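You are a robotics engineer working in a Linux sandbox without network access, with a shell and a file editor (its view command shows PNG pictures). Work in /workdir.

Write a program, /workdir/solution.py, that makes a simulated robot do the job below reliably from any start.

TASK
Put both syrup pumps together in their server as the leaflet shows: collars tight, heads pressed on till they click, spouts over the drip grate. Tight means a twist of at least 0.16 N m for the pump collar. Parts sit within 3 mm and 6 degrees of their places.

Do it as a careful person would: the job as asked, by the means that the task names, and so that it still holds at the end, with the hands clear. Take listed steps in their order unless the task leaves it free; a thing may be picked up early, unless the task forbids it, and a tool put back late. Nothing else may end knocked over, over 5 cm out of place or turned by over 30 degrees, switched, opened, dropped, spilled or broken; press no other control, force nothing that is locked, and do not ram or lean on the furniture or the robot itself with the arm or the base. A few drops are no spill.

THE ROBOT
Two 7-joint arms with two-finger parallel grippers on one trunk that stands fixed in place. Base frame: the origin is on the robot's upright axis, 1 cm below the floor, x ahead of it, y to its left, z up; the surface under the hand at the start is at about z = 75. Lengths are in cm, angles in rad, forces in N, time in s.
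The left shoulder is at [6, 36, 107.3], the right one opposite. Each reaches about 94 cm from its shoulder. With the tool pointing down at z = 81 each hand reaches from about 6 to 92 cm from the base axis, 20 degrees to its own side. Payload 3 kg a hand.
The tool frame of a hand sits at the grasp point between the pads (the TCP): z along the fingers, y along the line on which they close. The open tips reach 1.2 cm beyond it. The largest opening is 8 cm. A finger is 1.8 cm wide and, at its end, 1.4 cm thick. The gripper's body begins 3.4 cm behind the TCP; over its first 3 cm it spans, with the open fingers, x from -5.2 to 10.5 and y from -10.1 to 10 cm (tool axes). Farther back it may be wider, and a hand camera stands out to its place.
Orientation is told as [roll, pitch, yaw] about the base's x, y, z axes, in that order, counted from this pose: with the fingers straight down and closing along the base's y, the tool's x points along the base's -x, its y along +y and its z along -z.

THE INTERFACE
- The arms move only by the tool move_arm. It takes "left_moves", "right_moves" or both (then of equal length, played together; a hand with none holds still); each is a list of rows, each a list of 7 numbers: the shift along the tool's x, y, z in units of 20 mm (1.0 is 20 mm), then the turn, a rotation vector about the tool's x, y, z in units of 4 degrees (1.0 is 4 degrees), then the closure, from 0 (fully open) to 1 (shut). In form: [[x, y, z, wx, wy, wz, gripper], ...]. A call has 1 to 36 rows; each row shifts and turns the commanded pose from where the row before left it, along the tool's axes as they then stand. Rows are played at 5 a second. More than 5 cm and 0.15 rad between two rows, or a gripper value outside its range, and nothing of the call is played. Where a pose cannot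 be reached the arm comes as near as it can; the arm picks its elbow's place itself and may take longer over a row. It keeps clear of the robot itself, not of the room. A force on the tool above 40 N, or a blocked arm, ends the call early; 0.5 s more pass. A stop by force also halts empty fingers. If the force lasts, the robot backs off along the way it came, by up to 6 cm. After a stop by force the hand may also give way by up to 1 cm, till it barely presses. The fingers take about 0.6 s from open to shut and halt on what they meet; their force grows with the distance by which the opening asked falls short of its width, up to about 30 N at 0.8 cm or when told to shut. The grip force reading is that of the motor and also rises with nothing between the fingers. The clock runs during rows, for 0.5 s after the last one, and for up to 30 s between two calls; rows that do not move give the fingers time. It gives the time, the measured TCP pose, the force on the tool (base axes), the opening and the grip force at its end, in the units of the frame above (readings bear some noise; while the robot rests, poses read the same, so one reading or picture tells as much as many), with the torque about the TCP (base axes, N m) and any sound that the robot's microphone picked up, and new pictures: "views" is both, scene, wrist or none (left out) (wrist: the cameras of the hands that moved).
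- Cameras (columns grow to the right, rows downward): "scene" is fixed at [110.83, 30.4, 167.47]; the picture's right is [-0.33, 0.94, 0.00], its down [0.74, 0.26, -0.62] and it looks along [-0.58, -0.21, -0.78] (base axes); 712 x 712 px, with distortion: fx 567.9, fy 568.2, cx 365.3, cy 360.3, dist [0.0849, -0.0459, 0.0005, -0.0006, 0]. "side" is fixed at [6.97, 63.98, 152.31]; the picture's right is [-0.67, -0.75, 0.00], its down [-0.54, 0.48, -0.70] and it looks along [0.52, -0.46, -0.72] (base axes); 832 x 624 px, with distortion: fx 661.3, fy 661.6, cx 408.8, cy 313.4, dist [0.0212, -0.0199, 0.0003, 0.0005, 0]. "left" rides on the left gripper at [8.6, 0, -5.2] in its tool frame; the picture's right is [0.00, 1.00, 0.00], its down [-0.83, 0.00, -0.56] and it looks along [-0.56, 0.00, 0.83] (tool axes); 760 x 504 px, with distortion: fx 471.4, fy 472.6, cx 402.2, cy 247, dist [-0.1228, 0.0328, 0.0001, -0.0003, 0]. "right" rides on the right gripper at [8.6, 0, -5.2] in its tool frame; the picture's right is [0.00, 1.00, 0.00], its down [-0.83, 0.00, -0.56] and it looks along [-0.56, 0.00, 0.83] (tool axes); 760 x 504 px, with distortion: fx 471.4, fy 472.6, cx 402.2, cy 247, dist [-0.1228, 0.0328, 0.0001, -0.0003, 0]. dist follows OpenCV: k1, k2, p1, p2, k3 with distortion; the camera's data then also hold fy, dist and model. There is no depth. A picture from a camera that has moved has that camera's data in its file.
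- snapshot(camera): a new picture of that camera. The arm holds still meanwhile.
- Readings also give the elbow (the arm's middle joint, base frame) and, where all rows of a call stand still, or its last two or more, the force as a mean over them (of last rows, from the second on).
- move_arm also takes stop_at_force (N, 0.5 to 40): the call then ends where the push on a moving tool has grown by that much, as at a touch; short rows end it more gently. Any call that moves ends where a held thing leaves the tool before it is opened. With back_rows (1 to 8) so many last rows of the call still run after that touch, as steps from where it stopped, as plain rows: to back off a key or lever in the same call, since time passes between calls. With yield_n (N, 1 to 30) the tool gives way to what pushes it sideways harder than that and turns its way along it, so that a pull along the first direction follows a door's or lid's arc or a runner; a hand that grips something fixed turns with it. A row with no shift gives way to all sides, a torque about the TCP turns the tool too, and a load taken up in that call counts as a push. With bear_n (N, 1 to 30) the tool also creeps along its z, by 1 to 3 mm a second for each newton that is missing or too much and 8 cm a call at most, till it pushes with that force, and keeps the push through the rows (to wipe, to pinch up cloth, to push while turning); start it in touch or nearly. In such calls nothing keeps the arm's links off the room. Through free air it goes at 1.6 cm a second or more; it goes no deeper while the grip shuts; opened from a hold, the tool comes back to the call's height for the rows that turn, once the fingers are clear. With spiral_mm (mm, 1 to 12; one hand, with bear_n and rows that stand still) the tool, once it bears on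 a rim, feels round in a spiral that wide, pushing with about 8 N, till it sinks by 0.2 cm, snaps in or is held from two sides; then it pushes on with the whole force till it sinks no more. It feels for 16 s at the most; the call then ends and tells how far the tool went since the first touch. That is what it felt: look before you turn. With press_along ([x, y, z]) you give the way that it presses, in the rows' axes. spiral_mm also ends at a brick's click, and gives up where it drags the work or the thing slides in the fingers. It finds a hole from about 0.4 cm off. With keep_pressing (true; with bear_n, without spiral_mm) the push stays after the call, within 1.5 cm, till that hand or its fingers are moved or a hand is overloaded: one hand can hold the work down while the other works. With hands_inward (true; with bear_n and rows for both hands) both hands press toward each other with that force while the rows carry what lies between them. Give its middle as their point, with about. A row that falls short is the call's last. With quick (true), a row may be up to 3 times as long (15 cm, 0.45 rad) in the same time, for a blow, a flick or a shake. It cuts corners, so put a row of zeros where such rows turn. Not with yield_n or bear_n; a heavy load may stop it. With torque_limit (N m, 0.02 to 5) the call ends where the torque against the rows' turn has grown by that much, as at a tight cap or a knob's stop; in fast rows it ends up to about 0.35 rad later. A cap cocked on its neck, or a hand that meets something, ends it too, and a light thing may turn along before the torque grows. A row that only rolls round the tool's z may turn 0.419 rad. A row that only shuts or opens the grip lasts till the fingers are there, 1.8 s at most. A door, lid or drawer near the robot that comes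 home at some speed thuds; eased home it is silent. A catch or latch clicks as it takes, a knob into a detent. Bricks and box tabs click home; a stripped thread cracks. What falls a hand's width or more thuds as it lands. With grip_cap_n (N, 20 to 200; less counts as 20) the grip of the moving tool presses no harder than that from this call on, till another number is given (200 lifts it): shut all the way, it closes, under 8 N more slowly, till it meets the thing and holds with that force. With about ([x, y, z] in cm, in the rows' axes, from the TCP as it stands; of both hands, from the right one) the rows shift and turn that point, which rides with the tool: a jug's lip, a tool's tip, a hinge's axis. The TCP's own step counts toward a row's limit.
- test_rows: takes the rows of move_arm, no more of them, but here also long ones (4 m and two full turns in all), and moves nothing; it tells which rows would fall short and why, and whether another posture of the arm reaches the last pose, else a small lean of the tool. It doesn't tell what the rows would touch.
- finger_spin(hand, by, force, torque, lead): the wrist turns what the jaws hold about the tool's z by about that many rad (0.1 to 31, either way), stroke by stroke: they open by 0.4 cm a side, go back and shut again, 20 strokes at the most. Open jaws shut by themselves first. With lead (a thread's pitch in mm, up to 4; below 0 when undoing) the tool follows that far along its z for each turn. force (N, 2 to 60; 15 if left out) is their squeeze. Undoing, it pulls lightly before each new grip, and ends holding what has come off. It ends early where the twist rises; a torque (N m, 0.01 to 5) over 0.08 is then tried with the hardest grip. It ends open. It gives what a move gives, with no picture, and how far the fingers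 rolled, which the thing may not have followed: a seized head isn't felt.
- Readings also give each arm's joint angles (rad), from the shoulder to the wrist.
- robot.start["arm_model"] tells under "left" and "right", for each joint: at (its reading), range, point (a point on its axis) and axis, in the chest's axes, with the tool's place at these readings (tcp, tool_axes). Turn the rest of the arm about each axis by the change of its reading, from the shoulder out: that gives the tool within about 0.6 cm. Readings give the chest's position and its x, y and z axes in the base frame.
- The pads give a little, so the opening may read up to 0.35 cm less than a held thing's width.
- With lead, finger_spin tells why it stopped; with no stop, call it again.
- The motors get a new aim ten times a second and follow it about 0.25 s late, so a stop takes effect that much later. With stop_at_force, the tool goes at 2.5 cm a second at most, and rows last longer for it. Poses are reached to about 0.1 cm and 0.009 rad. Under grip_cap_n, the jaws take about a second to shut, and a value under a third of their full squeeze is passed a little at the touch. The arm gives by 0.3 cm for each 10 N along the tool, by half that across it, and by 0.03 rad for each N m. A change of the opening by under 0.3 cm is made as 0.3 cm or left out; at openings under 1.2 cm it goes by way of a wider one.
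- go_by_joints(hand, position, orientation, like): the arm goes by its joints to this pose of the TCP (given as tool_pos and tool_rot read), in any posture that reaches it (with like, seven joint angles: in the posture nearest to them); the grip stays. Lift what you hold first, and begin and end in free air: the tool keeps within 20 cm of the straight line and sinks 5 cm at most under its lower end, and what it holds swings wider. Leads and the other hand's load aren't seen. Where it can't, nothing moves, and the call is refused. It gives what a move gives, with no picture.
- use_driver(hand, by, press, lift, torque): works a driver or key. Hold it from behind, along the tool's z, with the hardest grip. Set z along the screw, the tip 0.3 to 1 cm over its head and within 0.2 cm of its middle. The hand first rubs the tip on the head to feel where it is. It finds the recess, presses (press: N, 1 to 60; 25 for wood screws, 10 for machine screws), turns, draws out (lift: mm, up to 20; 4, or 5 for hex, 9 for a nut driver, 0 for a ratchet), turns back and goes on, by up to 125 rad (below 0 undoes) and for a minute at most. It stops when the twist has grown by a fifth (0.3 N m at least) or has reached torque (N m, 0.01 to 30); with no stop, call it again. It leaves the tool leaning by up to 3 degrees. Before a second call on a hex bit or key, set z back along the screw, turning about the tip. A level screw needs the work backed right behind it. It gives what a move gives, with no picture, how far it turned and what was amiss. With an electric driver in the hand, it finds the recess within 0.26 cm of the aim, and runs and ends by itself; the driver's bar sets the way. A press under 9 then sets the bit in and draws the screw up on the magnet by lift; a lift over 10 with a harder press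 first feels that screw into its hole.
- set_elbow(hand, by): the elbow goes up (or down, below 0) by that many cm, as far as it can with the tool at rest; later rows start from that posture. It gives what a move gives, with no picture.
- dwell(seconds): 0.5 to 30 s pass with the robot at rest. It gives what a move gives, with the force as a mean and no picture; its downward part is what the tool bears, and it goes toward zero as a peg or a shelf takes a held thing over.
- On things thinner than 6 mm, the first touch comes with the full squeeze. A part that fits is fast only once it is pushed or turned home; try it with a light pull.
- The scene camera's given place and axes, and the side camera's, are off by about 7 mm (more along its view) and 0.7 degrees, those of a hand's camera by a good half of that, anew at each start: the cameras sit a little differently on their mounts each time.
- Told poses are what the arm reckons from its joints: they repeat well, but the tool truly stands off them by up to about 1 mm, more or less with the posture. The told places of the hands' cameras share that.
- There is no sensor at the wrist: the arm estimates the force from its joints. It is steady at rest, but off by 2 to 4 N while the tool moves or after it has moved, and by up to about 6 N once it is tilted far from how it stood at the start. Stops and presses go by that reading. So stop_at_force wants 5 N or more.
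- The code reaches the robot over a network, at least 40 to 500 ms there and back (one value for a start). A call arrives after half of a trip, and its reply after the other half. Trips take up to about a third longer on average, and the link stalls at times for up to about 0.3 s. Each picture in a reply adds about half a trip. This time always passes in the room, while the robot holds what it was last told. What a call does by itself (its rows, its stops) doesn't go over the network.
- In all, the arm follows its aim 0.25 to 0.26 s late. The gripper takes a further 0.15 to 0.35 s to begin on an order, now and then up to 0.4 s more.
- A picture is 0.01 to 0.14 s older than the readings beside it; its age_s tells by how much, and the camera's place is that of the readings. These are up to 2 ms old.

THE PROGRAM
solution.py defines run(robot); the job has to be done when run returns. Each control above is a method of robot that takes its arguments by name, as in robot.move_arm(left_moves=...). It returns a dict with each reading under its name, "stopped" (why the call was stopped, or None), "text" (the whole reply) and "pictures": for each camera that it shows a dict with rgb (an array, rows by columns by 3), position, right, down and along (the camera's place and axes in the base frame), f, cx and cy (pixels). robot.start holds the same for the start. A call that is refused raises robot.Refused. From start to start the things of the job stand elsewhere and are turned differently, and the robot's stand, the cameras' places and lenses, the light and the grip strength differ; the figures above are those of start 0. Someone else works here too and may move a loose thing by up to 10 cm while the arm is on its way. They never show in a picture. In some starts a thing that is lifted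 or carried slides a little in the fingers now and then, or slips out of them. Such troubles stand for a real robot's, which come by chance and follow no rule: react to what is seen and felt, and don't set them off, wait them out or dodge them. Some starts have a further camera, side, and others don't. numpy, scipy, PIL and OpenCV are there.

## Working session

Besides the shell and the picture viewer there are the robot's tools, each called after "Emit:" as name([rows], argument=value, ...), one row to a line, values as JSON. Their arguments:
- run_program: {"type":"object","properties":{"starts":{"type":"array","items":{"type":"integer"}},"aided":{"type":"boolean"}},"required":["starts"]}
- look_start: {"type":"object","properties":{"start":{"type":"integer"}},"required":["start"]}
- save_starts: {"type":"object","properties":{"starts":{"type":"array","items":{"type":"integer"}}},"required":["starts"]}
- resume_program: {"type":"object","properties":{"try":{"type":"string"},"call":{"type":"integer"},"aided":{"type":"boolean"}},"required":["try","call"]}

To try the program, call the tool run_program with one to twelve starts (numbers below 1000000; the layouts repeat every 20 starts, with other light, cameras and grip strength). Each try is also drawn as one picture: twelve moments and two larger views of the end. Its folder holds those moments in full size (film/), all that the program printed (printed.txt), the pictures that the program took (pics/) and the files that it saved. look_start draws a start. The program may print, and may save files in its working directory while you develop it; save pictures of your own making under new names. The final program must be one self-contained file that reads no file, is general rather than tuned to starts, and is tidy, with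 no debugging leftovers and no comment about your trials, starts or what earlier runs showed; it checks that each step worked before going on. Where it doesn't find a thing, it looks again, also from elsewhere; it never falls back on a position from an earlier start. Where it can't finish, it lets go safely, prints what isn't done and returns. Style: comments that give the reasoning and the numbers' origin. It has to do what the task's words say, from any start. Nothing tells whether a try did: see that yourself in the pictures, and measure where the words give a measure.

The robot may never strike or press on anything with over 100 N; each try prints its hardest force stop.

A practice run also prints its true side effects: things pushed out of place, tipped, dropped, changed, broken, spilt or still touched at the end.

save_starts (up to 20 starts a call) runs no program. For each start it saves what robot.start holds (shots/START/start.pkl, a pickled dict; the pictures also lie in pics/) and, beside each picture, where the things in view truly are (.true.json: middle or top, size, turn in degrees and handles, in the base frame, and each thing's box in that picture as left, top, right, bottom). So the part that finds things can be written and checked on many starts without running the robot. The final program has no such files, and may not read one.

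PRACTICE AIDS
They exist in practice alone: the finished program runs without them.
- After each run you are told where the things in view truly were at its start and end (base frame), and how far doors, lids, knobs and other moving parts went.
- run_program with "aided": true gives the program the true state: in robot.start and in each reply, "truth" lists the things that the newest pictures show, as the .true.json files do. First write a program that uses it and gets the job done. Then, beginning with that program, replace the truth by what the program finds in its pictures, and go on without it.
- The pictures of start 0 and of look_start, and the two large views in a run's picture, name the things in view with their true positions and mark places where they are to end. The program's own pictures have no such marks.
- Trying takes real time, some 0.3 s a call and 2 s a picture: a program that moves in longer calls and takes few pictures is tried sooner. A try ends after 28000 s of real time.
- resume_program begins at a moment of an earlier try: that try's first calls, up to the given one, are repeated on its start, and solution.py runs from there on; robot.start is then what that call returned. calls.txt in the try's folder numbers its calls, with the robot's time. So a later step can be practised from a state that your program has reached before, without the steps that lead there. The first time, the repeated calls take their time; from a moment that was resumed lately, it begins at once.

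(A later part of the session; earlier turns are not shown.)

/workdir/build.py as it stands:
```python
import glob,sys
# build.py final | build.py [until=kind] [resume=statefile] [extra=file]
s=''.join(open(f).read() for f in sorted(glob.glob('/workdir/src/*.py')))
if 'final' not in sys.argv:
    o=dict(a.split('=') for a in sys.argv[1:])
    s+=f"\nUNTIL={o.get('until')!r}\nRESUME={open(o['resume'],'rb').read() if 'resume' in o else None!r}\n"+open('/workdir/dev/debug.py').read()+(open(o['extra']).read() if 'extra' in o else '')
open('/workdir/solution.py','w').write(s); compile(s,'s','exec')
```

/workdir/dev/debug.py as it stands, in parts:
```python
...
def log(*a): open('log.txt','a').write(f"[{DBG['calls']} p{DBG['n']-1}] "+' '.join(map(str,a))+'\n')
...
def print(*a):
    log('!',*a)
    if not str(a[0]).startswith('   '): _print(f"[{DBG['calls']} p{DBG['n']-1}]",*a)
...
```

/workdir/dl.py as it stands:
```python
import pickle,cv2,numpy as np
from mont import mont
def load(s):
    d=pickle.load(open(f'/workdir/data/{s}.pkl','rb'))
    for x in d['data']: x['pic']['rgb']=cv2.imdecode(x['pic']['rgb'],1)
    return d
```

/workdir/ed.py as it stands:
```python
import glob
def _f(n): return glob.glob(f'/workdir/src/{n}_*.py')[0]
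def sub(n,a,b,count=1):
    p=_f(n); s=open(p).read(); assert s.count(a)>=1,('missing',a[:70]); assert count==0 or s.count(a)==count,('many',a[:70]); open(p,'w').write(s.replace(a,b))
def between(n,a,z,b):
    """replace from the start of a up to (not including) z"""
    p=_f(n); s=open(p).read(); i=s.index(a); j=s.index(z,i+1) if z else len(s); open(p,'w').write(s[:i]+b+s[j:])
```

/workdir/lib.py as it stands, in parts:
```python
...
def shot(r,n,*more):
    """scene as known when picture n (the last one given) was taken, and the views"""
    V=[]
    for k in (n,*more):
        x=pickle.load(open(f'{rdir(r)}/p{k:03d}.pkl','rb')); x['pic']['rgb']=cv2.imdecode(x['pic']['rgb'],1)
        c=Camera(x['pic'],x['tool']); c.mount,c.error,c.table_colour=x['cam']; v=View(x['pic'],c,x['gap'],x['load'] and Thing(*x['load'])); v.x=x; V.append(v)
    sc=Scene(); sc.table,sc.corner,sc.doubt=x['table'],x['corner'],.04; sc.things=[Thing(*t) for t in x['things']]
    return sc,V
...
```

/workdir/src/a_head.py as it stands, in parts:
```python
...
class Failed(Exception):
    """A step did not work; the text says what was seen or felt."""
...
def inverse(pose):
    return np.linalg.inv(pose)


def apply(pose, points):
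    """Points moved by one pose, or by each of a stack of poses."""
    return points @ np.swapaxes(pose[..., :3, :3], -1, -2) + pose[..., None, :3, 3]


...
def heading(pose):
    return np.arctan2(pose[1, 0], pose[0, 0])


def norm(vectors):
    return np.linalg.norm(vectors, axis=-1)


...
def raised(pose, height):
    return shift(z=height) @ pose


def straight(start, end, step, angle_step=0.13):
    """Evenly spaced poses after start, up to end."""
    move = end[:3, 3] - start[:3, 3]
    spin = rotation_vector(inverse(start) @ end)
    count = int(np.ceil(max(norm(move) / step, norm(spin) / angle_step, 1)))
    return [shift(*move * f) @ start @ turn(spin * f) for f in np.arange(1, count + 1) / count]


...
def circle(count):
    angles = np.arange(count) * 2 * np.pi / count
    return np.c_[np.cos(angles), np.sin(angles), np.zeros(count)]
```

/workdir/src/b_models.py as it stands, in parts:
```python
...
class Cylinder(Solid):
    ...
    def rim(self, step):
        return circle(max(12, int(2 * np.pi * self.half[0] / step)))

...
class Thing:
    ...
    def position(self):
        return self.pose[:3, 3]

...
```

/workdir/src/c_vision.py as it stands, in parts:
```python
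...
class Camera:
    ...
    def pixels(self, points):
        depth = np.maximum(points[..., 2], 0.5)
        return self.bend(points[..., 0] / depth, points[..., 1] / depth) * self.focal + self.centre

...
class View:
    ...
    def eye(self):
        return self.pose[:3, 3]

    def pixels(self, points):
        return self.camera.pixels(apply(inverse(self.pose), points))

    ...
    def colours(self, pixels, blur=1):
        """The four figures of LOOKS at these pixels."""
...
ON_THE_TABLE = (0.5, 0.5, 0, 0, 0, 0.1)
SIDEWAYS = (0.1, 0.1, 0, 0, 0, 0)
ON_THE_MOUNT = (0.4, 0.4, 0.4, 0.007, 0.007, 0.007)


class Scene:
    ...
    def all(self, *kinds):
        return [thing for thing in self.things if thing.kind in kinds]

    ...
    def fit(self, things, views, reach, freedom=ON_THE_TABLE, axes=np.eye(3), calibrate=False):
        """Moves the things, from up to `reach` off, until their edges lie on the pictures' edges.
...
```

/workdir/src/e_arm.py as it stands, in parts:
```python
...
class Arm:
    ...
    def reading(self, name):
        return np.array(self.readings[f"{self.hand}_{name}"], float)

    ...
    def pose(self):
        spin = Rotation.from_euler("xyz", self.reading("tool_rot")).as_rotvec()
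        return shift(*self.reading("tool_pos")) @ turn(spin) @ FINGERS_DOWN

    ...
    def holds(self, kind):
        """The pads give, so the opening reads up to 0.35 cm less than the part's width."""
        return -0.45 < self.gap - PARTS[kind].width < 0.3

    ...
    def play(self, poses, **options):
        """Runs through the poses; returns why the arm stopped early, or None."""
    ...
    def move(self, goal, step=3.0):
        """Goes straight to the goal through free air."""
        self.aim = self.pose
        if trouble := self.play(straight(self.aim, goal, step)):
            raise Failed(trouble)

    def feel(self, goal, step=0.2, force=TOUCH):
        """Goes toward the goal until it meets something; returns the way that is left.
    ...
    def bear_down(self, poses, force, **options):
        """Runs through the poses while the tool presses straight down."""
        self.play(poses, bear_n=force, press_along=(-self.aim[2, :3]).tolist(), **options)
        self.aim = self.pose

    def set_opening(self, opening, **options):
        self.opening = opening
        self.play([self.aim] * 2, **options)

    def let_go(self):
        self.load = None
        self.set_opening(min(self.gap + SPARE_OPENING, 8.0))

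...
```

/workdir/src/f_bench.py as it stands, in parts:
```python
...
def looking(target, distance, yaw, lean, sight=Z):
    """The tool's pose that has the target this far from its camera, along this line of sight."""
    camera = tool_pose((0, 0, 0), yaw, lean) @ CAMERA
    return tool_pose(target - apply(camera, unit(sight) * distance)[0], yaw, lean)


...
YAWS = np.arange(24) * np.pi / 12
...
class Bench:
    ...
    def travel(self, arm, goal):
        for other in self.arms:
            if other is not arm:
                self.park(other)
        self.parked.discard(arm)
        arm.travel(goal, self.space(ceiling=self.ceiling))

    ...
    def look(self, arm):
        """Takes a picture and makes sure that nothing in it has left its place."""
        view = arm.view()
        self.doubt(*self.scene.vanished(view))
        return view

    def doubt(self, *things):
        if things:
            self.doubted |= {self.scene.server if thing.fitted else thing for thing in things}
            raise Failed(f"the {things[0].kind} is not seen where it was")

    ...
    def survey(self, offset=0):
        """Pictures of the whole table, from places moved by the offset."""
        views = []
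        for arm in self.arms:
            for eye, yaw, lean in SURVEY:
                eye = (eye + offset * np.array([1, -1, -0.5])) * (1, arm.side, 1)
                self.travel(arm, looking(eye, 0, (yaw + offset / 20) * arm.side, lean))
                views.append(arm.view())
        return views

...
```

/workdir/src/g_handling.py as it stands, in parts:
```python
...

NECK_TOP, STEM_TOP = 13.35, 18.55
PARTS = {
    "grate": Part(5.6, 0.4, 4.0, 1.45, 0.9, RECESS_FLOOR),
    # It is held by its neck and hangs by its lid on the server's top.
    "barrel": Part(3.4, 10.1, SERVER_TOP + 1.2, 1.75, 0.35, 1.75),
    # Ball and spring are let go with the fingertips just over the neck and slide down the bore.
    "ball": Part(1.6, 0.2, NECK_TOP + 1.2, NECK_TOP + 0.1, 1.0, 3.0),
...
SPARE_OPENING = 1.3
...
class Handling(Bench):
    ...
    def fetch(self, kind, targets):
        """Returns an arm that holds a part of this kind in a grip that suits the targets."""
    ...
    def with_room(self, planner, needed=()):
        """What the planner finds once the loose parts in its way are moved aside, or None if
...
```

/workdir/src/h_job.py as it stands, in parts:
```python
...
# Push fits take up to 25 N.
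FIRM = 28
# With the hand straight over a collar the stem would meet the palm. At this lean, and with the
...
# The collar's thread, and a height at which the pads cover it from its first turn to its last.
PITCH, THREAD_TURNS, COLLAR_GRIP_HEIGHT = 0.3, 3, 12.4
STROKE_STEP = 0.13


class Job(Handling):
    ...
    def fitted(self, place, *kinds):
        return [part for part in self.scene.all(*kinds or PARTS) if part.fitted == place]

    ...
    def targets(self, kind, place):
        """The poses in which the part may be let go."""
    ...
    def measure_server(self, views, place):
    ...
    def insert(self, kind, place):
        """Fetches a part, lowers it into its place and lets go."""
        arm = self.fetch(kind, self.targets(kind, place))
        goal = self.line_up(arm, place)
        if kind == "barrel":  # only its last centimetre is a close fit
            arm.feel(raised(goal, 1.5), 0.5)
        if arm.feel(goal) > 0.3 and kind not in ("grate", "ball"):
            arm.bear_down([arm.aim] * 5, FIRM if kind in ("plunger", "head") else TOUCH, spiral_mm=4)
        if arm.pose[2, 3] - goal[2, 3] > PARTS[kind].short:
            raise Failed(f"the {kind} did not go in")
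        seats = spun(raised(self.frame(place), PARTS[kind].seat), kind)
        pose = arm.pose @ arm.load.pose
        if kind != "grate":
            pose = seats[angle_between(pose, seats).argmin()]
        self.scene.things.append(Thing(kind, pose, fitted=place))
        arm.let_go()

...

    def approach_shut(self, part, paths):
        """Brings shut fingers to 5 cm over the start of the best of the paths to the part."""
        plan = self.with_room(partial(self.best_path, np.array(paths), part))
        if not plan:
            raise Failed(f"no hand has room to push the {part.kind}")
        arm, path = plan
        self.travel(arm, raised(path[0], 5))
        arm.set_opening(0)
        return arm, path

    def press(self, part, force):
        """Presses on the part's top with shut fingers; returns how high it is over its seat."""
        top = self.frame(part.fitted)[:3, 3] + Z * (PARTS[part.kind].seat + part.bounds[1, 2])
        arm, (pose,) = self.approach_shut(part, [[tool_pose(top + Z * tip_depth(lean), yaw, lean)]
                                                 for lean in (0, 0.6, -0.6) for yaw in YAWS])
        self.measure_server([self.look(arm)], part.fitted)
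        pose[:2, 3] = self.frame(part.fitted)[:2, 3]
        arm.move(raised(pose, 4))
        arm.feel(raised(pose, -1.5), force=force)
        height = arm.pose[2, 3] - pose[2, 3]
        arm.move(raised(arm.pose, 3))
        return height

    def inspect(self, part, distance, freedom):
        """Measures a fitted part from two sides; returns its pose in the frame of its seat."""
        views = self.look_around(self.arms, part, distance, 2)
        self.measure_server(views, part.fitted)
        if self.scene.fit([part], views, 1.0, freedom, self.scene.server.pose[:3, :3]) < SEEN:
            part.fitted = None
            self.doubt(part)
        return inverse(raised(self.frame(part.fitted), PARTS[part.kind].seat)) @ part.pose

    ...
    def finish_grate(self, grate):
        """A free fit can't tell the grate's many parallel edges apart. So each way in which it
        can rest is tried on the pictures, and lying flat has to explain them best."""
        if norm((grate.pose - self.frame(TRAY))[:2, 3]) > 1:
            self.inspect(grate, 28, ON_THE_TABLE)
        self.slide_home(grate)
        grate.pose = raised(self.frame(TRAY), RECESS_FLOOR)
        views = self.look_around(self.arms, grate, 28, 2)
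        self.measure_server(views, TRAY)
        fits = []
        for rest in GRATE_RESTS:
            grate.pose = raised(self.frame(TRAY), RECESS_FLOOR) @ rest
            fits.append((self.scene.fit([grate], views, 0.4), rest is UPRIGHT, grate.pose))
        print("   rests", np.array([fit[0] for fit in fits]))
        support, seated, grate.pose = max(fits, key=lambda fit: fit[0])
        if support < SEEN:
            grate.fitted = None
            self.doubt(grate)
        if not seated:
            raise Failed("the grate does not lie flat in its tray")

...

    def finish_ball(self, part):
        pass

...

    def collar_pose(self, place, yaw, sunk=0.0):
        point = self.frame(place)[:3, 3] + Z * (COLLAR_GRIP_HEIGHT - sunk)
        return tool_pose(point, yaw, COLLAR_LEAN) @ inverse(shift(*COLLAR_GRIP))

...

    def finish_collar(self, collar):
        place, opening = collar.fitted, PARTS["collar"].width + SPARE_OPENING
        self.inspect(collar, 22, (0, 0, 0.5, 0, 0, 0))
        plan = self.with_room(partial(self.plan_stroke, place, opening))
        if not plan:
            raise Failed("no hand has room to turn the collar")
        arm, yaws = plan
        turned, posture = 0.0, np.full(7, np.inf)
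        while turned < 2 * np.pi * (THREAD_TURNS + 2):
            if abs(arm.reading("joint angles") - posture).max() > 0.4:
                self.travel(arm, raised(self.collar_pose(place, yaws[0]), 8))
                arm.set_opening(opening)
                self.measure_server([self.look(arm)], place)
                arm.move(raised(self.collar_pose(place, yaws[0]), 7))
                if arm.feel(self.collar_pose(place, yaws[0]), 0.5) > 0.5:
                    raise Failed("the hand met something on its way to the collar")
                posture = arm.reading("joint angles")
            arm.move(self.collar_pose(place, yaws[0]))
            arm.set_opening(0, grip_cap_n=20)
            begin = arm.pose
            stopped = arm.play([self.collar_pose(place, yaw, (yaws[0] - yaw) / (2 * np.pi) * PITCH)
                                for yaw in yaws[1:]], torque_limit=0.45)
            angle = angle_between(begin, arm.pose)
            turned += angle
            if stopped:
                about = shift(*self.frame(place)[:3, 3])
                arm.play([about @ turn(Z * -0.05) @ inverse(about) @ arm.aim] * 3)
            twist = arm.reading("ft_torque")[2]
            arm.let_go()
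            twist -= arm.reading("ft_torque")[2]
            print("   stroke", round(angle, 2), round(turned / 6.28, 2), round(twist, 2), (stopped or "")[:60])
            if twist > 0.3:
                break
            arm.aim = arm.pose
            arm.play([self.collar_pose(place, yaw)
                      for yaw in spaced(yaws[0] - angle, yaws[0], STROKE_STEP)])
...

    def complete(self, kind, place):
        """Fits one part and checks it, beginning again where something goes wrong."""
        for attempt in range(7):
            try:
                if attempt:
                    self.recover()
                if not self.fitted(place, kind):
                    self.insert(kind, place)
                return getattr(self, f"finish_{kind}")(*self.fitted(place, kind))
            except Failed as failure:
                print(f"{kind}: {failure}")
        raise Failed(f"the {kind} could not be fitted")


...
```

```bash
cd /workdir && grep "\] S \|TXT\|=====.*collar\|crack" runs/019_start0/log.txt | cut -c1-700 | sed 's/^[^]]*] //'
```

```text
===== collar (-5.6, 3.7) 755.1
S 20 0.15 1 g 18.3 a 1.56 0.25 T -0.2 0.02 0.01 None
S 20 0.2 1 g 17.8 a 1.46 0.48 T -0.37 0.01 0.07 stopped in row 12
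TXT clock: 826.5 | left_tool_pos: [66.13, 7.03, 88.5] | left_tool_rot: [0.002, 0.695, 0.358] | left_force: [4.1, -1.5, -0.4] | left_ft_torque: [-0.02, 0.4, 0.01] | left_finger_gap: 4.56 | left_grip_force: 18.1 | left_joint angles: [0.255, 0.981, 0.112, 1.04, 0.335, 1.676, 0.641] | left_elbow: [35.61, 27.4, 118.1] | right_tool_pos: [22.02, -71.99, 112.03] | right_tool_rot: [0.002, 0.0, -0.402] | right_force: [-0.9, 1.0, -0.9] | right_ft_torque: [-0.03, -0.15, 0.07] | right_finger_gap: 5.88 | right_grip_force: 0.1 | right_joint angles: [-1.112, -0.508, -0.037, 2.449, -0.017, 1.203, -0.735] | right_elbow: [2.1, -28.81, 138.9] | left joints allow a turn about the tool's z of: [4.712, -1.
S 20 0.25 1 g 18.1 a 1.56 0.73 T -0.39 -0.05 0.03 None
S 20 0.3 1 g 17.3 a 0.94 0.88 T -0.33 0.04 0.05 stopped in row 8 
S 20 0.15 1 g 17.2 a 0.88 1.02 T -0.34 -0.14 -0.14 stopped in row 9 
S 20 0.2 1 g 17.8 a 1.23 1.21 T -0.4 -0.06 -0.02 stopped in row 10
S 20 0.25 1 g 17.9 a 0.94 1.36 T -0.47 0.02 0.0 stopped in row 8 
S 20 0.3 1 g 18.4 a 1.56 1.61 T -0.31 0.06 0.05 None
S 20 0.15 1 g 18.5 a 1.57 1.86 T -0.23 0.04 0.04 stopped in row 12
S 20 0.2 1 g 17.7 a 1.57 2.11 T -0.24 0.09 0.0 None
S 20 0.25 1 g 17.9 a 1.56 2.36 T -0.38 -0.01 -0.03 None
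S 20 0.3 1 g 18.5 a 1.56 2.61 T -0.28 0.04 0.04 None
S 20 0.15 1 g 17.9 a 1.28 2.81 T -0.38 -0.05 -0.05 stopped in row 11
S 20 0.2 1 g 17.6 a 1.28 3.02 T -0.19 -0.25 0.06 stopped in row 11
S 20 0.25 1 g 17.5 a 0.43 3.08 T -0.28 -0.2 -0.24 stopped in row 5 
S 20 0.3 1 g 17.2 a 0.87 3.22 T -0.29 -0.15 -0.15 stopped in row 8 
S 20 0.4 1 g 17.7 a 0.4 3.15 T -0.45 -0.16 -0.32 stopped in row 4 
S 20 0.4 0.25 g 17.5 a 0.35 3.14 T -0.13 -0.29 -0.28 stopped in row 13
S 20 0.5 1 g 18.0 a 0.53 3.17 T -0.38 -0.19 -0.12 stopped in row 5 
S 25 0.3 1 g 24.1 a 0.34 3.14 T -0.42 -0.14 -0.14 stopped in row 4 
S 25 0.4 1 g 23.3 a 0.56 3.17 T -0.45 -0.5 -0.4 stopped in row 5 
S 25 0.4 0.25 g 24.1 a 0.05 3.09 T -0.3 -0.19 -0.17 stopped in row 4 
S 25 0.5 1 g 24.0 a 1.43 3.31 T -0.17 0.01 0.11 stopped in row 12
S 200 0.3 1 g 30.1 a 0.05 3.09 T -0.25 -0.34 -0.14 stopped in row 2 
S 200 0.4 1 g 29.9 a 0.96 3.24 T -0.1 -0.19 -0.08 stopped in row 9 
S 200 0.4 0.25 g 30.4 a 0.03 3.09 T -0.4 -0.4 -0.42 stopped in row 3 
S 200 0.5 1 g 30.4 a 0.32 3.14 T -0.6 -0.12 -0.17 stopped in row 3 
===== collar (5.6, 3.7) 1062.5
S 20 0.15 1 g 17.6 a 2.08 0.33 T 0.18 -0.09 -0.05 None
S 20 0.2 1 g 18.3 a 2.08 0.66 T 0.28 -0.11 -0.12 None
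S 20 0.25 1 g 17.7 a 2.08 0.99 T 0.24 -0.1 -0.1 None
S 20 0.3 1 g 18.5 a 2.08 1.33 T 0.26 -0.19 -0.19 None
S 20 0.15 1 g 18.4 a 2.08 1.66 T 0.16 -0.13 -0.21 None
S 20 0.2 1 g 18.1 a 2.08 1.99 T 0.26 0.11 0.07 None
S 20 0.25 1 g 18.4 a 2.08 2.32 T 0.19 -0.22 -0.18 None
S 20 0.3 1 g 18.1 a 2.09 2.65 T 0.4 -0.23 -0.22 None
S 20 0.15 1 g 17.5 a 2.07 2.98 T 0.28 0.07 -0.02 None
S 20 0.2 1 g 17.8 a 0.32 3.03 T 0.18 0.11 0.1 stopped in row 3 
S 20 0.25 1 g 18.3 a 0.42 3.1 T 0.32 0.2 0.21 stopped in row 4 
S 20 0.3 1 g 18.0 a 2.07 3.43 T 0.22 0.4 -0.18 None
S 20 0.4 1 g 17.9 a 0.43 3.17 T 0.09 0.24 0.17 stopped in row 5 
S 20 0.4 0.25 g 17.6 a 0.14 3.12 T 0.27 0.43 0.43 stopped in row 5 
S 20 0.5 1 g 17.4 a 2.08 3.43 T 0.37 0.29 -0.16 None
S 25 0.3 1 g 24.3 a 0.02 3.1 T 0.36 -0.09 0.08 stopped in row 2 
S 25 0.4 1 g 23.7 a 0.46 3.17 T 0.15 0.21 0.27 stopped in row 5 
S 25 0.4 0.25 g 24.1 a 0.09 3.11 T 0.19 0.12 0.12 stopped in row 4 
S 25 0.5 1 g 23.4 a 2.07 3.43 T 0.34 0.53 0.05 None
S 200 0.3 1 g 30.2 a 0.02 3.1 T 0.26 0.01 0.19 stopped in row 2 
S 200 0.4 1 g 30.1 a 0.45 3.17 T 0.15 0.17 0.19 stopped in row 5 
S 200 0.4 0.25 g 30.3 a 0.04 3.11 T 0.3 0.17 0.19 stopped in row 3 
S 200 0.5 1 g 30.0 a 2.07 3.43 T 0.27 0.45 -0.17 None
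```

```bash
cd /workdir && python3 - <<'EOF'
from lib import *
import re
for n in [int(m) for m in re.findall(r'p(\d+)\] bore',open('runs/018_start0/log.txt').read())]:
    sc,(v,)=shot('018',n); b=min([t for t in sc.all('barrel') if t.fitted],key=lambda t:norm(t.position[:2]-v.eye[:2])); sc.fit([b],[v],.4,SIDEWAYS)
    R=np.arange(0,2.1,.15); P=apply(b.pose,R[:,None,None]*circle(24)+Z*2); print(n,v.colours(v.pixels(P))[...,0].mean(1))
print('  ',R)
EOF
```

```text
8 [-1.38 -1.46 -1.52 -1.62 -1.77 -1.88 -1.34 -1.28 -1.26 -0.51 -0.31 -0.18  0.2   0.58  0.71]
13 [-0.33 -0.37 -0.47 -0.62 -0.7  -0.9  -0.93 -1.29 -1.3  -0.51 -0.28 -0.17  0.2   0.52  0.66]
18 [-0.44 -0.46 -0.55 -0.7  -0.82 -1.19 -1.17 -1.6  -1.6  -0.68 -0.43 -0.33  0.02  0.31  0.48]
23 [-0.5  -0.5  -0.52 -0.51 -0.48 -0.72 -0.82 -0.68 -0.44 -0.42 -0.25 -0.11  0.24  0.58  0.74]
28 [-0.53 -0.56 -0.58 -0.6  -0.62 -0.95 -0.98 -0.8  -0.53 -0.52 -0.35 -0.23  0.17  0.55  0.66]
   [0.   0.15 0.3  0.45 0.6  0.75 0.9  1.05 1.2  1.35 1.5  1.65 1.8  1.95 2.1 ]
```

```bash
cd /workdir && cat > e1.py <<'EOF'
from ed import *
between('h','        if arm.feel(goal) > 0.3','        if arm.pose[2, 3] - goal','''        arm.feel(goal)
        # Plunger and head are push fits. What a push doesn't bring down stands on a rim.
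        force = FIRM if kind in ("plunger", "head") else 10
        for options in ({}, {"spiral_mm": 4}) if kind not in ("grate", "ball") else ():
            if arm.pose[2, 3] - goal[2, 3] > 0.4:
                arm.bear_down([arm.aim] * 25, force, **options)
''')
sub('h','FIRM = 28','FIRM = 29')
sub('h','    def press(self, part, force):','    def press(self, part):')
sub('h','''        arm.feel(raised(pose, -1.5), force=force)
        height = arm.pose[2, 3] - pose[2, 3]
        arm.move(raised(arm.pose, 3))
        return height
''','''        if arm.feel(raised(pose, -1)) > 0.2:
            arm.bear_down([arm.aim] * 25, FIRM)
        return arm.pose[2, 3] - pose[2, 3]
''')
between('h','    def finish_ball','    def collar_pose','''    def look_into_bore(self, part):
        """Seen from straight above, the bore ends in a black hole in a black seat. The ball has to
        cover the hole and the spring the seat, and both are about as light as the bore's wall."""
        frame = self.frame(part.fitted)
        eye = frame[:3, 3] + Z * (NECK_TOP + 20)
        arm, _ = self.approach(part, [[looking(eye, 0, yaw, lean)]
                                      for lean in (0.3, 0.6, 0.85) for yaw in YAWS], 0)
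        view = self.look(arm)
        self.measure_server([view], part.fitted)
        radii = np.array([0.2 if part.kind == "ball" else 1.15, 1.5])
        rings = apply(self.frame(part.fitted), radii[:, None, None] * circle(24) + Z * BORE_BOTTOM)
        covered, wall = view.colours(view.pixels(rings))[..., 0].mean(1)
        print("   bore", part.kind, round(covered - wall, 2), view.colours(view.pixels(apply(self.frame(part.fitted), np.array([.2,1.05,1.15,1.25,1.5])[:, None, None] * circle(24) + Z * BORE_BOTTOM)))[..., 0].mean(1))
        if covered < wall - 0.7:
            self.miss(part)

    def finish_plunger(self, part):
        """Only a pump with all its parts in order ends at the right height."""
        height = self.press(part)
        if abs(height) > 0.45:
            raise Failed(f"the {part.kind} ends {height:+.1f} cm from its seat")

    def finish_head(self, head):
        if "snap" not in "".join(arm.heard for arm in self.arms):
            self.finish_plunger(head)
        # Of the 6 degrees allowed, 2 are left for the error of the measurement.
        if abs(heading(self.inspect(head, 28, (0, 0, 0.3, 0, 0, 0.1)))) > np.radians(4):
            self.turn_spout(head)
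            raise Failed("the spout was not over the grate")

    def turn_spout(self, head):
        seats, pump = self.targets("head", head.fitted), self.fitted(head.fitted)
        if plan := self.plan([head], seats, *pump):
            _, arm, grip = plan
            self.travel(arm, raised(grip, 5))
            arm.set_opening(PARTS["head"].width + SPARE_OPENING)
            if arm.feel(grip, 0.5) < 0.5:
                arm.set_opening(0, grip_cap_n=200)
                arm.play(straight(arm.aim, seats[0] @ inverse(head.pose) @ grip, 0.2, 0.03))
                head.pose = seats[0]
                arm.let_go()

''')
between('h','    def approach_shut','    def press(','''    def approach(self, part, paths, height=5):
        """Brings shut fingers to this height over the start of the best of the paths."""
        plan = self.with_room(partial(self.best_path, np.array(paths), part))
        if not plan:
            raise Failed(f"no hand has room at the {part.kind}")
        arm, path = plan
        self.travel(arm, raised(path[0], height))
        arm.set_opening(0)
        return arm, path

''')
sub('h','approach_shut','approach',0)
sub('h','''            part.fitted = None
            self.doubt(part)
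''','''            self.miss(part)
''')
sub('h','''            grate.fitted = None
            self.doubt(grate)
''','''            self.miss(grate)
''')
sub('h','''    def inspect(self''','''    def miss(self, part):
        part.fitted = None
        self.doubt(part)

    def inspect(self''')
sub('h','''        arm = self.fetch(kind, self.targets(kind, place))
''','''        for arm in self.arms:
            arm.heard = ""
        arm = self.fetch(kind, self.targets(kind, place))
''')
between('h','    def finish_collar','    def complete','''    def finish_collar(self, collar):
        """Screws the collar down stroke by stroke. The lightest grip is a clutch that spares the
        thread: the pads slip at 0.6 N m at the most."""
        place, opening = collar.fitted, PARTS["collar"].width + SPARE_OPENING
        to_go = self.inspect(collar, 22, UP_AND_DOWN)[2, 3] / PITCH * 2 * np.pi
        plan = self.with_room(partial(self.plan_stroke, place, opening))
        if not plan:
            raise Failed("no hand has room to turn the collar")
        arm, yaws = plan
        posture, twists = np.full(7, np.inf), []
        # The twist at which the pads slip varies round the collar, so the last, short strokes
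        # differ in length. Two of them have to be firm.
        for short in itertools.cycle(range(3, 7)):
            if sum(twist > TIGHT for twist in twists[-5:]) >= 2:
                break
            if to_go < -4 * np.pi:
                raise Failed("the collar does not come tight")
            if abs(arm.reading("joint angles") - posture).max() > 0.4:  # the elbow drifts
                self.reach_round_collar(arm, place, yaws[0])
                posture = arm.reading("joint angles")
            stroke = yaws[:1 + max(int(to_go / STROKE_STEP), short)]
            twists.append(self.turn_collar(arm, place, stroke))
            to_go -= stroke[0] - stroke[-1]
        print("   strokes", len(yaws), round(to_go / 6.28, 2), np.array(twists))
        if abs(self.inspect(collar, 22, UP_AND_DOWN)[2, 3]) > 0.2:
            raise Failed("the collar is not down on its seat")

''')
sub('h','''    def finish_collar(self''','''    def reach_round_collar(self, arm, place, yaw):
        self.travel(arm, raised(self.collar_pose(place, yaw), 8))
        arm.set_opening(PARTS["collar"].width + SPARE_OPENING)
        self.measure_server([self.look(arm)], place)
        arm.move(raised(self.collar_pose(place, yaw), 7))
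        if arm.feel(self.collar_pose(place, yaw), 0.5) > 0.5:
            raise Failed("the hand met something on its way to the collar")

    def turn_collar(self, arm, place, yaws):
        """One stroke and the way back. Returns the twist at its end, as the torque that goes when
        the fingers open; the reading itself is off by up to 0.4 N m."""
        arm.move(self.collar_pose(place, yaws[0]))
        arm.set_opening(0, grip_cap_n=20)
        if not arm.holds("collar"):
            raise Failed("the fingers did not close on the collar")
        if trouble := arm.play([self.collar_pose(place, yaw, (yaws[0] - yaw) / (2 * np.pi) * PITCH)
                                for yaw in yaws[1:]]):
            raise Failed(trouble)
        held = arm.reading("ft_torque")[2]
        arm.let_go()
        twist = held - arm.reading("ft_torque")[2]
        if trouble := arm.play([self.collar_pose(place, yaw) for yaw in yaws[::-1]]):
            raise Failed(trouble)
        return twist

    def finish_collar(self''')
sub('h','''PITCH, THREAD_TURNS, COLLAR_GRIP_HEIGHT = 0.3, 3, 12.4
STROKE_STEP = 0.13
''','''PITCH, COLLAR_GRIP_HEIGHT = 0.3, 12.4
STROKE_STEP = 0.13
# The 0.16 N m that the task asks for, and 0.15 N m for the scatter of the torque reading.
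TIGHT = 0.31
''')
sub('h','''                return getattr(self, f"finish_{kind}")(*self.fitted(place, kind))
''','''                return finish(*self.fitted(place, kind))
''')
sub('h','''        for attempt in range(7):
''','''        finish = {"grate": self.finish_grate, "barrel": self.finish_barrel,
                  "ball": self.look_into_bore, "spring": self.look_into_bore,
                  "plunger": self.finish_plunger, "collar": self.finish_collar,
                  "head": self.finish_head}[kind]
        for attempt in range(8):
''')
sub('g','NECK_TOP, STEM_TOP = 13.35, 18.55','BORE_BOTTOM, NECK_TOP, STEM_TOP = 3.75, 13.35, 18.55')
sub('c','SIDEWAYS = (0.1, 0.1, 0, 0, 0, 0)\n','SIDEWAYS = (0.1, 0.1, 0, 0, 0, 0)\nUP_AND_DOWN = (0, 0, 0.5, 0, 0, 0)\n')
sub('h','(0, 0, 0.3, 0, 0, 0.1)','(0.3, 0.3, 0.3, 0, 0, 0.1)')
EOF
python3 e1.py; python3 build.py; cat > lg.sh <<'EOF'
#!/bin/bash
# lg.sh run start pattern
grep -h -E "${3:-.}" /workdir/runs/$1_start$2/log.txt | sed 's/  */ /g' | cut -c1-${4:-170}
EOF
chmod +x lg.sh
```

```text
(no output)
```

Emit:
run_program(starts=[1,2,3,4], aided=true)

```text
start 1: the program ran to its end; ended at 1151 s after 550 calls; force stops 0; side effects: none; picture: runs/020_start1/film.png
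truly, at the start (base frame, cm): syrup server middle [53.6, 6.7, 80.0], turned 93.0 degrees; drip grate middle [35.1, 8.1, 75.3], turned 70.0 degrees; pump barrel middle [34.1, 46.3, 80.2], turned 24.0 degrees; valve ball middle [31.4, -5.4, 75.2], turned 52.0 degrees; pump spring middle [62.4, -17.8, 76.7], turned -129.0 degrees; pump plunger middle [53.1, -33.5, 78.8], turned 148.0 degrees; pump barrel middle [48.2, 49.2, 80.2], turned -179.0 degrees; valve ball middle [35.2, -11.2, 75.2], turned 72.0 degrees; pump spring middle [61.7, -13.0, 76.7], turned -155.0 degrees; pump plunger middle [55.8, -27.7, 78.8], turned -22.0 degrees; pump collar middle [50.8, 28.1, 75.5], turned -139.0 degrees; pump head middle [28.2, 28.1, 75.8], turned 3.0 degrees; pump collar middle [38.9, 34.1, 75.5], turned -116.0 degrees; pump head middle [67.7, 47.5, 75.8], turned -26.0 degrees; syrup pump leaflet middle [79.2, -14.6, 87.7], turned -84.0 degrees; drying board middle [48.2, -15.9, 75.4], turned -91.0 degrees
truly, at the end (base frame, cm): syrup server middle [53.6, 6.7, 80.0], turned 93.0 degrees; drip grate middle [59.4, 7.0, 76.2], turned -87.0 degrees; pump barrel middle [49.6, 12.1, 82.0], turned 2.0 degrees; valve ball middle [49.6, 12.0, 78.2], turned 67.0 degrees; pump spring middle [49.6, 12.0, 81.9], turned -128.0 degrees; pump plunger middle [49.6, 12.1, 88.6], turned 150.0 degrees; pump barrel middle [50.2, 0.9, 82.0], turned -178.0 degrees; valve ball middle [50.2, 0.9, 78.2], turned 82.0 degrees; pump spring middle [50.1, 0.9, 81.9], turned -152.0 degrees; pump plunger middle [50.2, 0.9, 88.5], turned -17.0 degrees; pump collar middle [49.6, 12.1, 87.2], turned -152.0 degrees; pump head middle [28.2, 28.1, 75.8], turned 3.0 degrees; pump collar middle [50.2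, 0.9, 87.2], turned 112.0 degrees; pump head middle [67.7, 47.5, 75.8], turned -26.0 degrees; breakfast box right side middle [33.2, -76.0, 74.6], turned to 0.0 degrees (shut 90.0, open 0.0); breakfast box right front ear middle [33.3, -64.2, 74.6], turned to -0.0 degrees (shut 90.0, open 0.0)
truly, parts that move: breakfast box inner wall turns from 90 (shut) to 0 (open) degrees: 0 at the start, 0 to 0 on the way, 0 at the end; breakfast box right side turns from 90 (shut) to 0 (open) degrees: 0 at the start, 0 to 0 on the way, 0 at the end; breakfast box right front ear turns from 90 (shut) to 0 (open) degrees: -0 at the start, -0 to -0 on the way, -0 at the end; breakfast box left front ear turns from 90 (shut) to 0 (open) degrees: -0 at the start, -0 to -0 on the way, -0 at the end; breakfast box front wall turns from 90 (shut) to 0 (open) degrees: -0 at the start, -0 to -0 on the way, -0 at the end; breakfast box wall top turns from 90 (shut) to 0 (open) degrees: -0 at the start, -0 to -0 on the way, -0 at the end
[43 p17] grate: the grate is not seen where it was
[246 p65] plunger: the arm fell short
[256 p66] plunger: the arm fell short
[279 p70] plunger: the arm fell short
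[288 p71] collar: the arm fell short
[303 p74] collar: the waffle is not seen where it was
[519 p94] head: the robot refused (it found no way there; nothing moved)
[523 p95] head: the robot refused (it found no way there; nothing moved)
[527 p96] head: the robot refused (it found no way there; nothing moved)
[531 p97] head: the robot refused (it found no way there; nothing moved)
[535 p98] head: the robot refused (it found no way there; nothing moved)
[539 p99] head: the robot refused (it found no way there; nothing moved)
[543 p100] head: the robot refused (it found no way there; nothing moved)
[547 p101] head: the robot refused (it found no way there; nothing moved)
[547 p101] Stopped: the head could not be fitted. Not done: head, head.

start 2: the program ran to its end; ended at 97 s after 45 calls; force stops 0; side effects: none; picture: runs/020_start2/film.png
truly, at the start (base frame, cm): syrup server middle [49.6, 10.2, 79.6], turned 94.0 degrees; drip grate middle [28.2, 21.3, 74.9], turned -72.0 degrees; pump barrel middle [57.4, 31.2, 79.8], turned 84.0 degrees; valve ball middle [25.4, 5.7, 74.8], turned -14.0 degrees; pump spring middle [34.6, -10.1, 76.2], turned 36.0 degrees; pump plunger middle [30.7, -0.5, 78.4], turned -21.0 degrees; pump barrel middle [42.0, 48.4, 79.8], turned 134.0 degrees; valve ball middle [29.6, -21.1, 74.8], turned 7.0 degrees; pump spring middle [37.3, -15.6, 75.1], turned -74.0 degrees; pump plunger middle [33.1, 7.2, 78.4], turned -106.0 degrees; pump collar middle [43.6, 29.7, 75.1], turned 152.0 degrees; pump head middle [29.1, 35.8, 75.3], turned 89.0 degrees; pump collar middle [72.1, 45.7, 75.1], turned -28.0 degrees; pump head middle [26.1, 55.9, 75.3], turned 167.0 degrees; drying board middle [51.1, -17.1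, 75.0], turned -75.0 degrees; syrup pump leaflet middle [75.5, -15.8, 87.2], turned -88.0 degrees
truly, at the end (base frame, cm): syrup server middle [49.6, 10.2, 79.6], turned 94.0 degrees; drip grate middle [28.2, 21.3, 74.9], turned -72.0 degrees; pump barrel middle [57.4, 31.2, 79.8], turned 84.0 degrees; valve ball middle [25.4, 5.7, 74.8], turned -14.0 degrees; pump spring middle [34.6, -10.1, 76.2], turned 36.0 degrees; pump plunger middle [30.7, -0.5, 78.4], turned -21.0 degrees; pump barrel middle [42.0, 48.4, 79.8], turned 134.0 degrees; valve ball middle [29.6, -21.1, 74.8], turned 7.0 degrees; pump spring middle [37.3, -15.6, 75.1], turned -74.0 degrees; pump plunger middle [33.1, 7.2, 78.4], turned -106.0 degrees; pump collar middle [43.6, 29.7, 75.1], turned 152.0 degrees; pump head middle [29.1, 35.8, 75.3], turned 89.0 degrees; pump collar middle [72.1, 45.7, 75.1], turned -28.0 degrees; pump head middle [26.1, 55.9, 75.3], turned 167.0 degrees; breakfast box right side middle [30.9, -75.3, 74.1], turned to 0.0 degrees (shut 90.0, open 0.0); breakfast box right front ear middle [30.9, -63.6, 74.1], turned to -0.0 degrees (shut 90.0, open 0.0)
truly, parts that move: breakfast box left front ear turns from 90 (shut) to 0 (open) degrees: -0 at the start, -0 to -0 on the way, -0 at the end; breakfast box right side turns from 90 (shut) to 0 (open) degrees: 0 at the start, 0 to 0 on the way, 0 at the end; breakfast box right front ear turns from 90 (shut) to 0 (open) degrees: -0 at the start, -0 to -0 on the way, -0 at the end
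[36 p15] grate: the robot refused (it found no way there; nothing moved)
[37 p15] grate: the robot refused (it found no way there; nothing moved)
[38 p15] grate: the robot refused (it found no way there; nothing moved)
[39 p15] grate: the robot refused (it found no way there; nothing moved)
[40 p15] grate: the robot refused (it found no way there; nothing moved)
[41 p15] grate: the robot refused (it found no way there; nothing moved)
[42 p15] grate: the robot refused (it found no way there; nothing moved)
[43 p15] grate: the robot refused (it found no way there; nothing moved)
[43 p15] Stopped: the grate could not be fitted. Not done: grate, barrel, barrel, ball, ball, spring, spring, plunger, plunger, collar, collar, head, head.

start 3: the program ran to its end; ended at 1160 s after 643 calls; force stops 0; side effects: none; picture: runs/020_start3/film.png
truly, at the start (base frame, cm): syrup server middle [65.1, -4.4, 79.1], turned -99.0 degrees; drip grate middle [45.2, -11.0, 74.4], turned -73.0 degrees; pump barrel middle [73.5, 18.0, 79.3], turned -141.0 degrees; valve ball middle [63.7, -50.3, 74.3], turned -4.0 degrees; pump spring middle [75.2, -41.2, 75.7], turned 130.0 degrees; pump plunger middle [47.0, -25.4, 77.9], turned -152.0 degrees; pump barrel middle [85.5, 32.9, 79.3], turned 165.0 degrees; valve ball middle [53.6, -47.9, 74.3], turned -160.0 degrees; pump spring middle [70.4, -34.7, 76.5], turned -107.0 degrees; pump plunger middle [58.5, -38.4, 78.7], turned -110.0 degrees; pump collar middle [58.4, 31.5, 74.6], turned -157.0 degrees; pump head middle [56.6, 16.3, 74.8], turned 139.0 degrees; pump collar middle [46.4, 10.7, 74.6], turned -38.0 degrees; pump head middle [45.8, 37.7, 74.8], turned 113.0 degrees; drying board middle [61.2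, -33.3, 74.5], turned -100.0 degrees; syrup pump leaflet middle [89.3, -39.4, 86.8], turned -91.0 degrees
truly, at the end (base frame, cm): syrup server middle [65.1, -4.4, 79.1], turned -99.0 degrees; drip grate middle [59.4, -3.5, 75.3], turned 81.0 degrees; pump barrel middle [69.7, 0.6, 81.1], turned -99.0 degrees; valve ball middle [69.7, 0.6, 77.3], turned 16.0 degrees; pump spring middle [69.8, 0.7, 80.9], turned 134.0 degrees; pump plunger middle [68.0, -10.4, 87.6], turned -145.0 degrees; pump barrel middle [68.0, -10.4, 81.1], turned 171.0 degrees; valve ball middle [67.9, -10.4, 77.3], turned -147.0 degrees; pump spring middle [67.9, -10.6, 80.9], turned -103.0 degrees; pump plunger middle [69.7, 0.7, 87.6], turned -103.0 degrees; pump collar middle [68.0, -10.4, 86.2], turned 162.0 degrees; pump head middle [65.7, 1.3, 92.1], turned -98.0 degrees; pump collar middle [69.7, 0.6, 86.2], turned -32.0 degrees; pump head middle [63.8, -9.9, 92.1], turned -98.0 degrees
[71 p24] grate: the grate does not lie flat in its tray
[244 p63] plunger: the arm fell short
[253 p64] plunger: the arm fell short
[278 p68] plunger: the arm fell short
[287 p69] collar: the arm fell short
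[610 p91] head: the arm fell short
[636 p97] head: the arm fell short
[641 p99] Both pumps are put together.

start 4: the program ran to its end; ended at 1338 s after 711 calls; force stops 2, the hardest at 41 N; side effects: none; picture: runs/020_start4/film.png
truly, at the start (base frame, cm): syrup server middle [59.4, 17.3, 80.2], turned -89.0 degrees; drip grate middle [38.7, 14.3, 75.5], turned -88.0 degrees; pump barrel middle [77.1, 32.0, 80.4], turned 112.0 degrees; valve ball middle [49.9, -23.0, 75.4], turned -10.0 degrees; pump spring middle [40.5, -7.3, 76.8], turned 67.0 degrees; pump plunger middle [68.7, -10.3, 79.8], turned -34.0 degrees; pump barrel middle [74.5, 47.6, 80.4], turned 125.0 degrees; valve ball middle [38.3, -18.4, 75.4], turned -167.0 degrees; pump spring middle [61.3, 1.4, 76.8], turned -58.0 degrees; pump plunger middle [67.6, -15.1, 79.8], turned 174.0 degrees; pump collar middle [49.2, 34.4, 75.7], turned 53.0 degrees; pump head middle [39.5, 38.2, 76.0], turned -13.0 degrees; pump collar middle [64.1, 42.1, 75.7], turned 1.0 degrees; pump head middle [49.3, 51.9, 76.0], turned 76.0 degrees; drying board middle [65.9, -12.4, 75.6], turned -99.0 degrees; wrapped waffle middle [59.6, -42.5, 75.7], turned -6.0 degrees
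truly, at the end (base frame, cm): syrup server middle [59.4, 17.3, 80.2], turned -89.0 degrees; drip grate middle [53.6, 17.2, 76.4], turned -89.0 degrees; pump barrel middle [63.0, 22.9, 82.2], turned 91.0 degrees; valve ball middle [62.9, 23.0, 78.4], turned 6.0 degrees; pump spring middle [62.9, 23.0, 82.1], turned 61.0 degrees; pump plunger middle [63.0, 22.9, 88.7], turned -31.0 degrees; pump barrel middle [63.2, 11.7, 82.2], turned 91.0 degrees; valve ball middle [63.2, 11.7, 78.4], turned -164.0 degrees; pump spring middle [63.2, 11.7, 82.0], turned -73.0 degrees; pump plunger middle [63.3, 11.7, 88.7], turned -150.0 degrees; pump collar middle [63.2, 11.7, 87.3], turned 53.0 degrees; pump head middle [59.1, 11.6, 93.2], turned -88.0 degrees; pump collar middle [63.0, 22.9, 87.3], turned 1.0 degrees; pump head middle [58.9, 22.8, 93.3], turned -89.0 degrees; breakfast box right side middle [42.8, -72.7, 74.7], turned to 0.0 degrees (shut 90.0, open 0.0); breakfast box right front ear middle [42.9, -61.0, 74.7], turned to -0.0 degrees (shut 90.0, open 0.0)
truly, parts that move: breakfast box inner wall turns from 90 (shut) to 0 (open) degrees: 0 at the start, 0 to 0 on the way, 0 at the end; breakfast box right side turns from 90 (shut) to 0 (open) degrees: 0 at the start, 0 to 0 on the way, 0 at the end; breakfast box right front ear turns from 90 (shut) to 0 (open) degrees: -0 at the start, -0 to -0 on the way, -0 at the end; breakfast box front wall turns from 90 (shut) to 0 (open) degrees: -0 at the start, -0 to -0 on the way, -0 at the end; breakfast box wall top turns from 90 (shut) to 0 (open) degrees: -0 at the start, -0 to -0 on the way, -0 at the end; breakfast box left front ear turns from 90 (shut) to 0 (open) degrees: -0 at the start, -0 to -0 on the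 way, -0 at the end; breakfast box right back ear turns from 90 (shut) to 0 (open) degrees: 0 at the start, 0 to 0 on the way, 0 at the end
[77 p24] grate: the server is not seen where it was
[96 p30] grate: the grate does not lie flat in its tray
[113 p35] grate: the grate does not lie flat in its tray
[255 p68] spring: the spring is no longer between the fingers
[308 p80] plunger: the arm fell short
[317 p81] plunger: the arm fell short
[327 p83] plunger: the plunger is not seen where it was
[355 p90] plunger: the arm fell short
[364 p91] collar: the arm fell short
[493 p100] collar: the collar is not down on its seat
[679 p118] head: the arm fell short
[704 p124] head: the arm fell short
[709 p126] Both pumps are put together.
```

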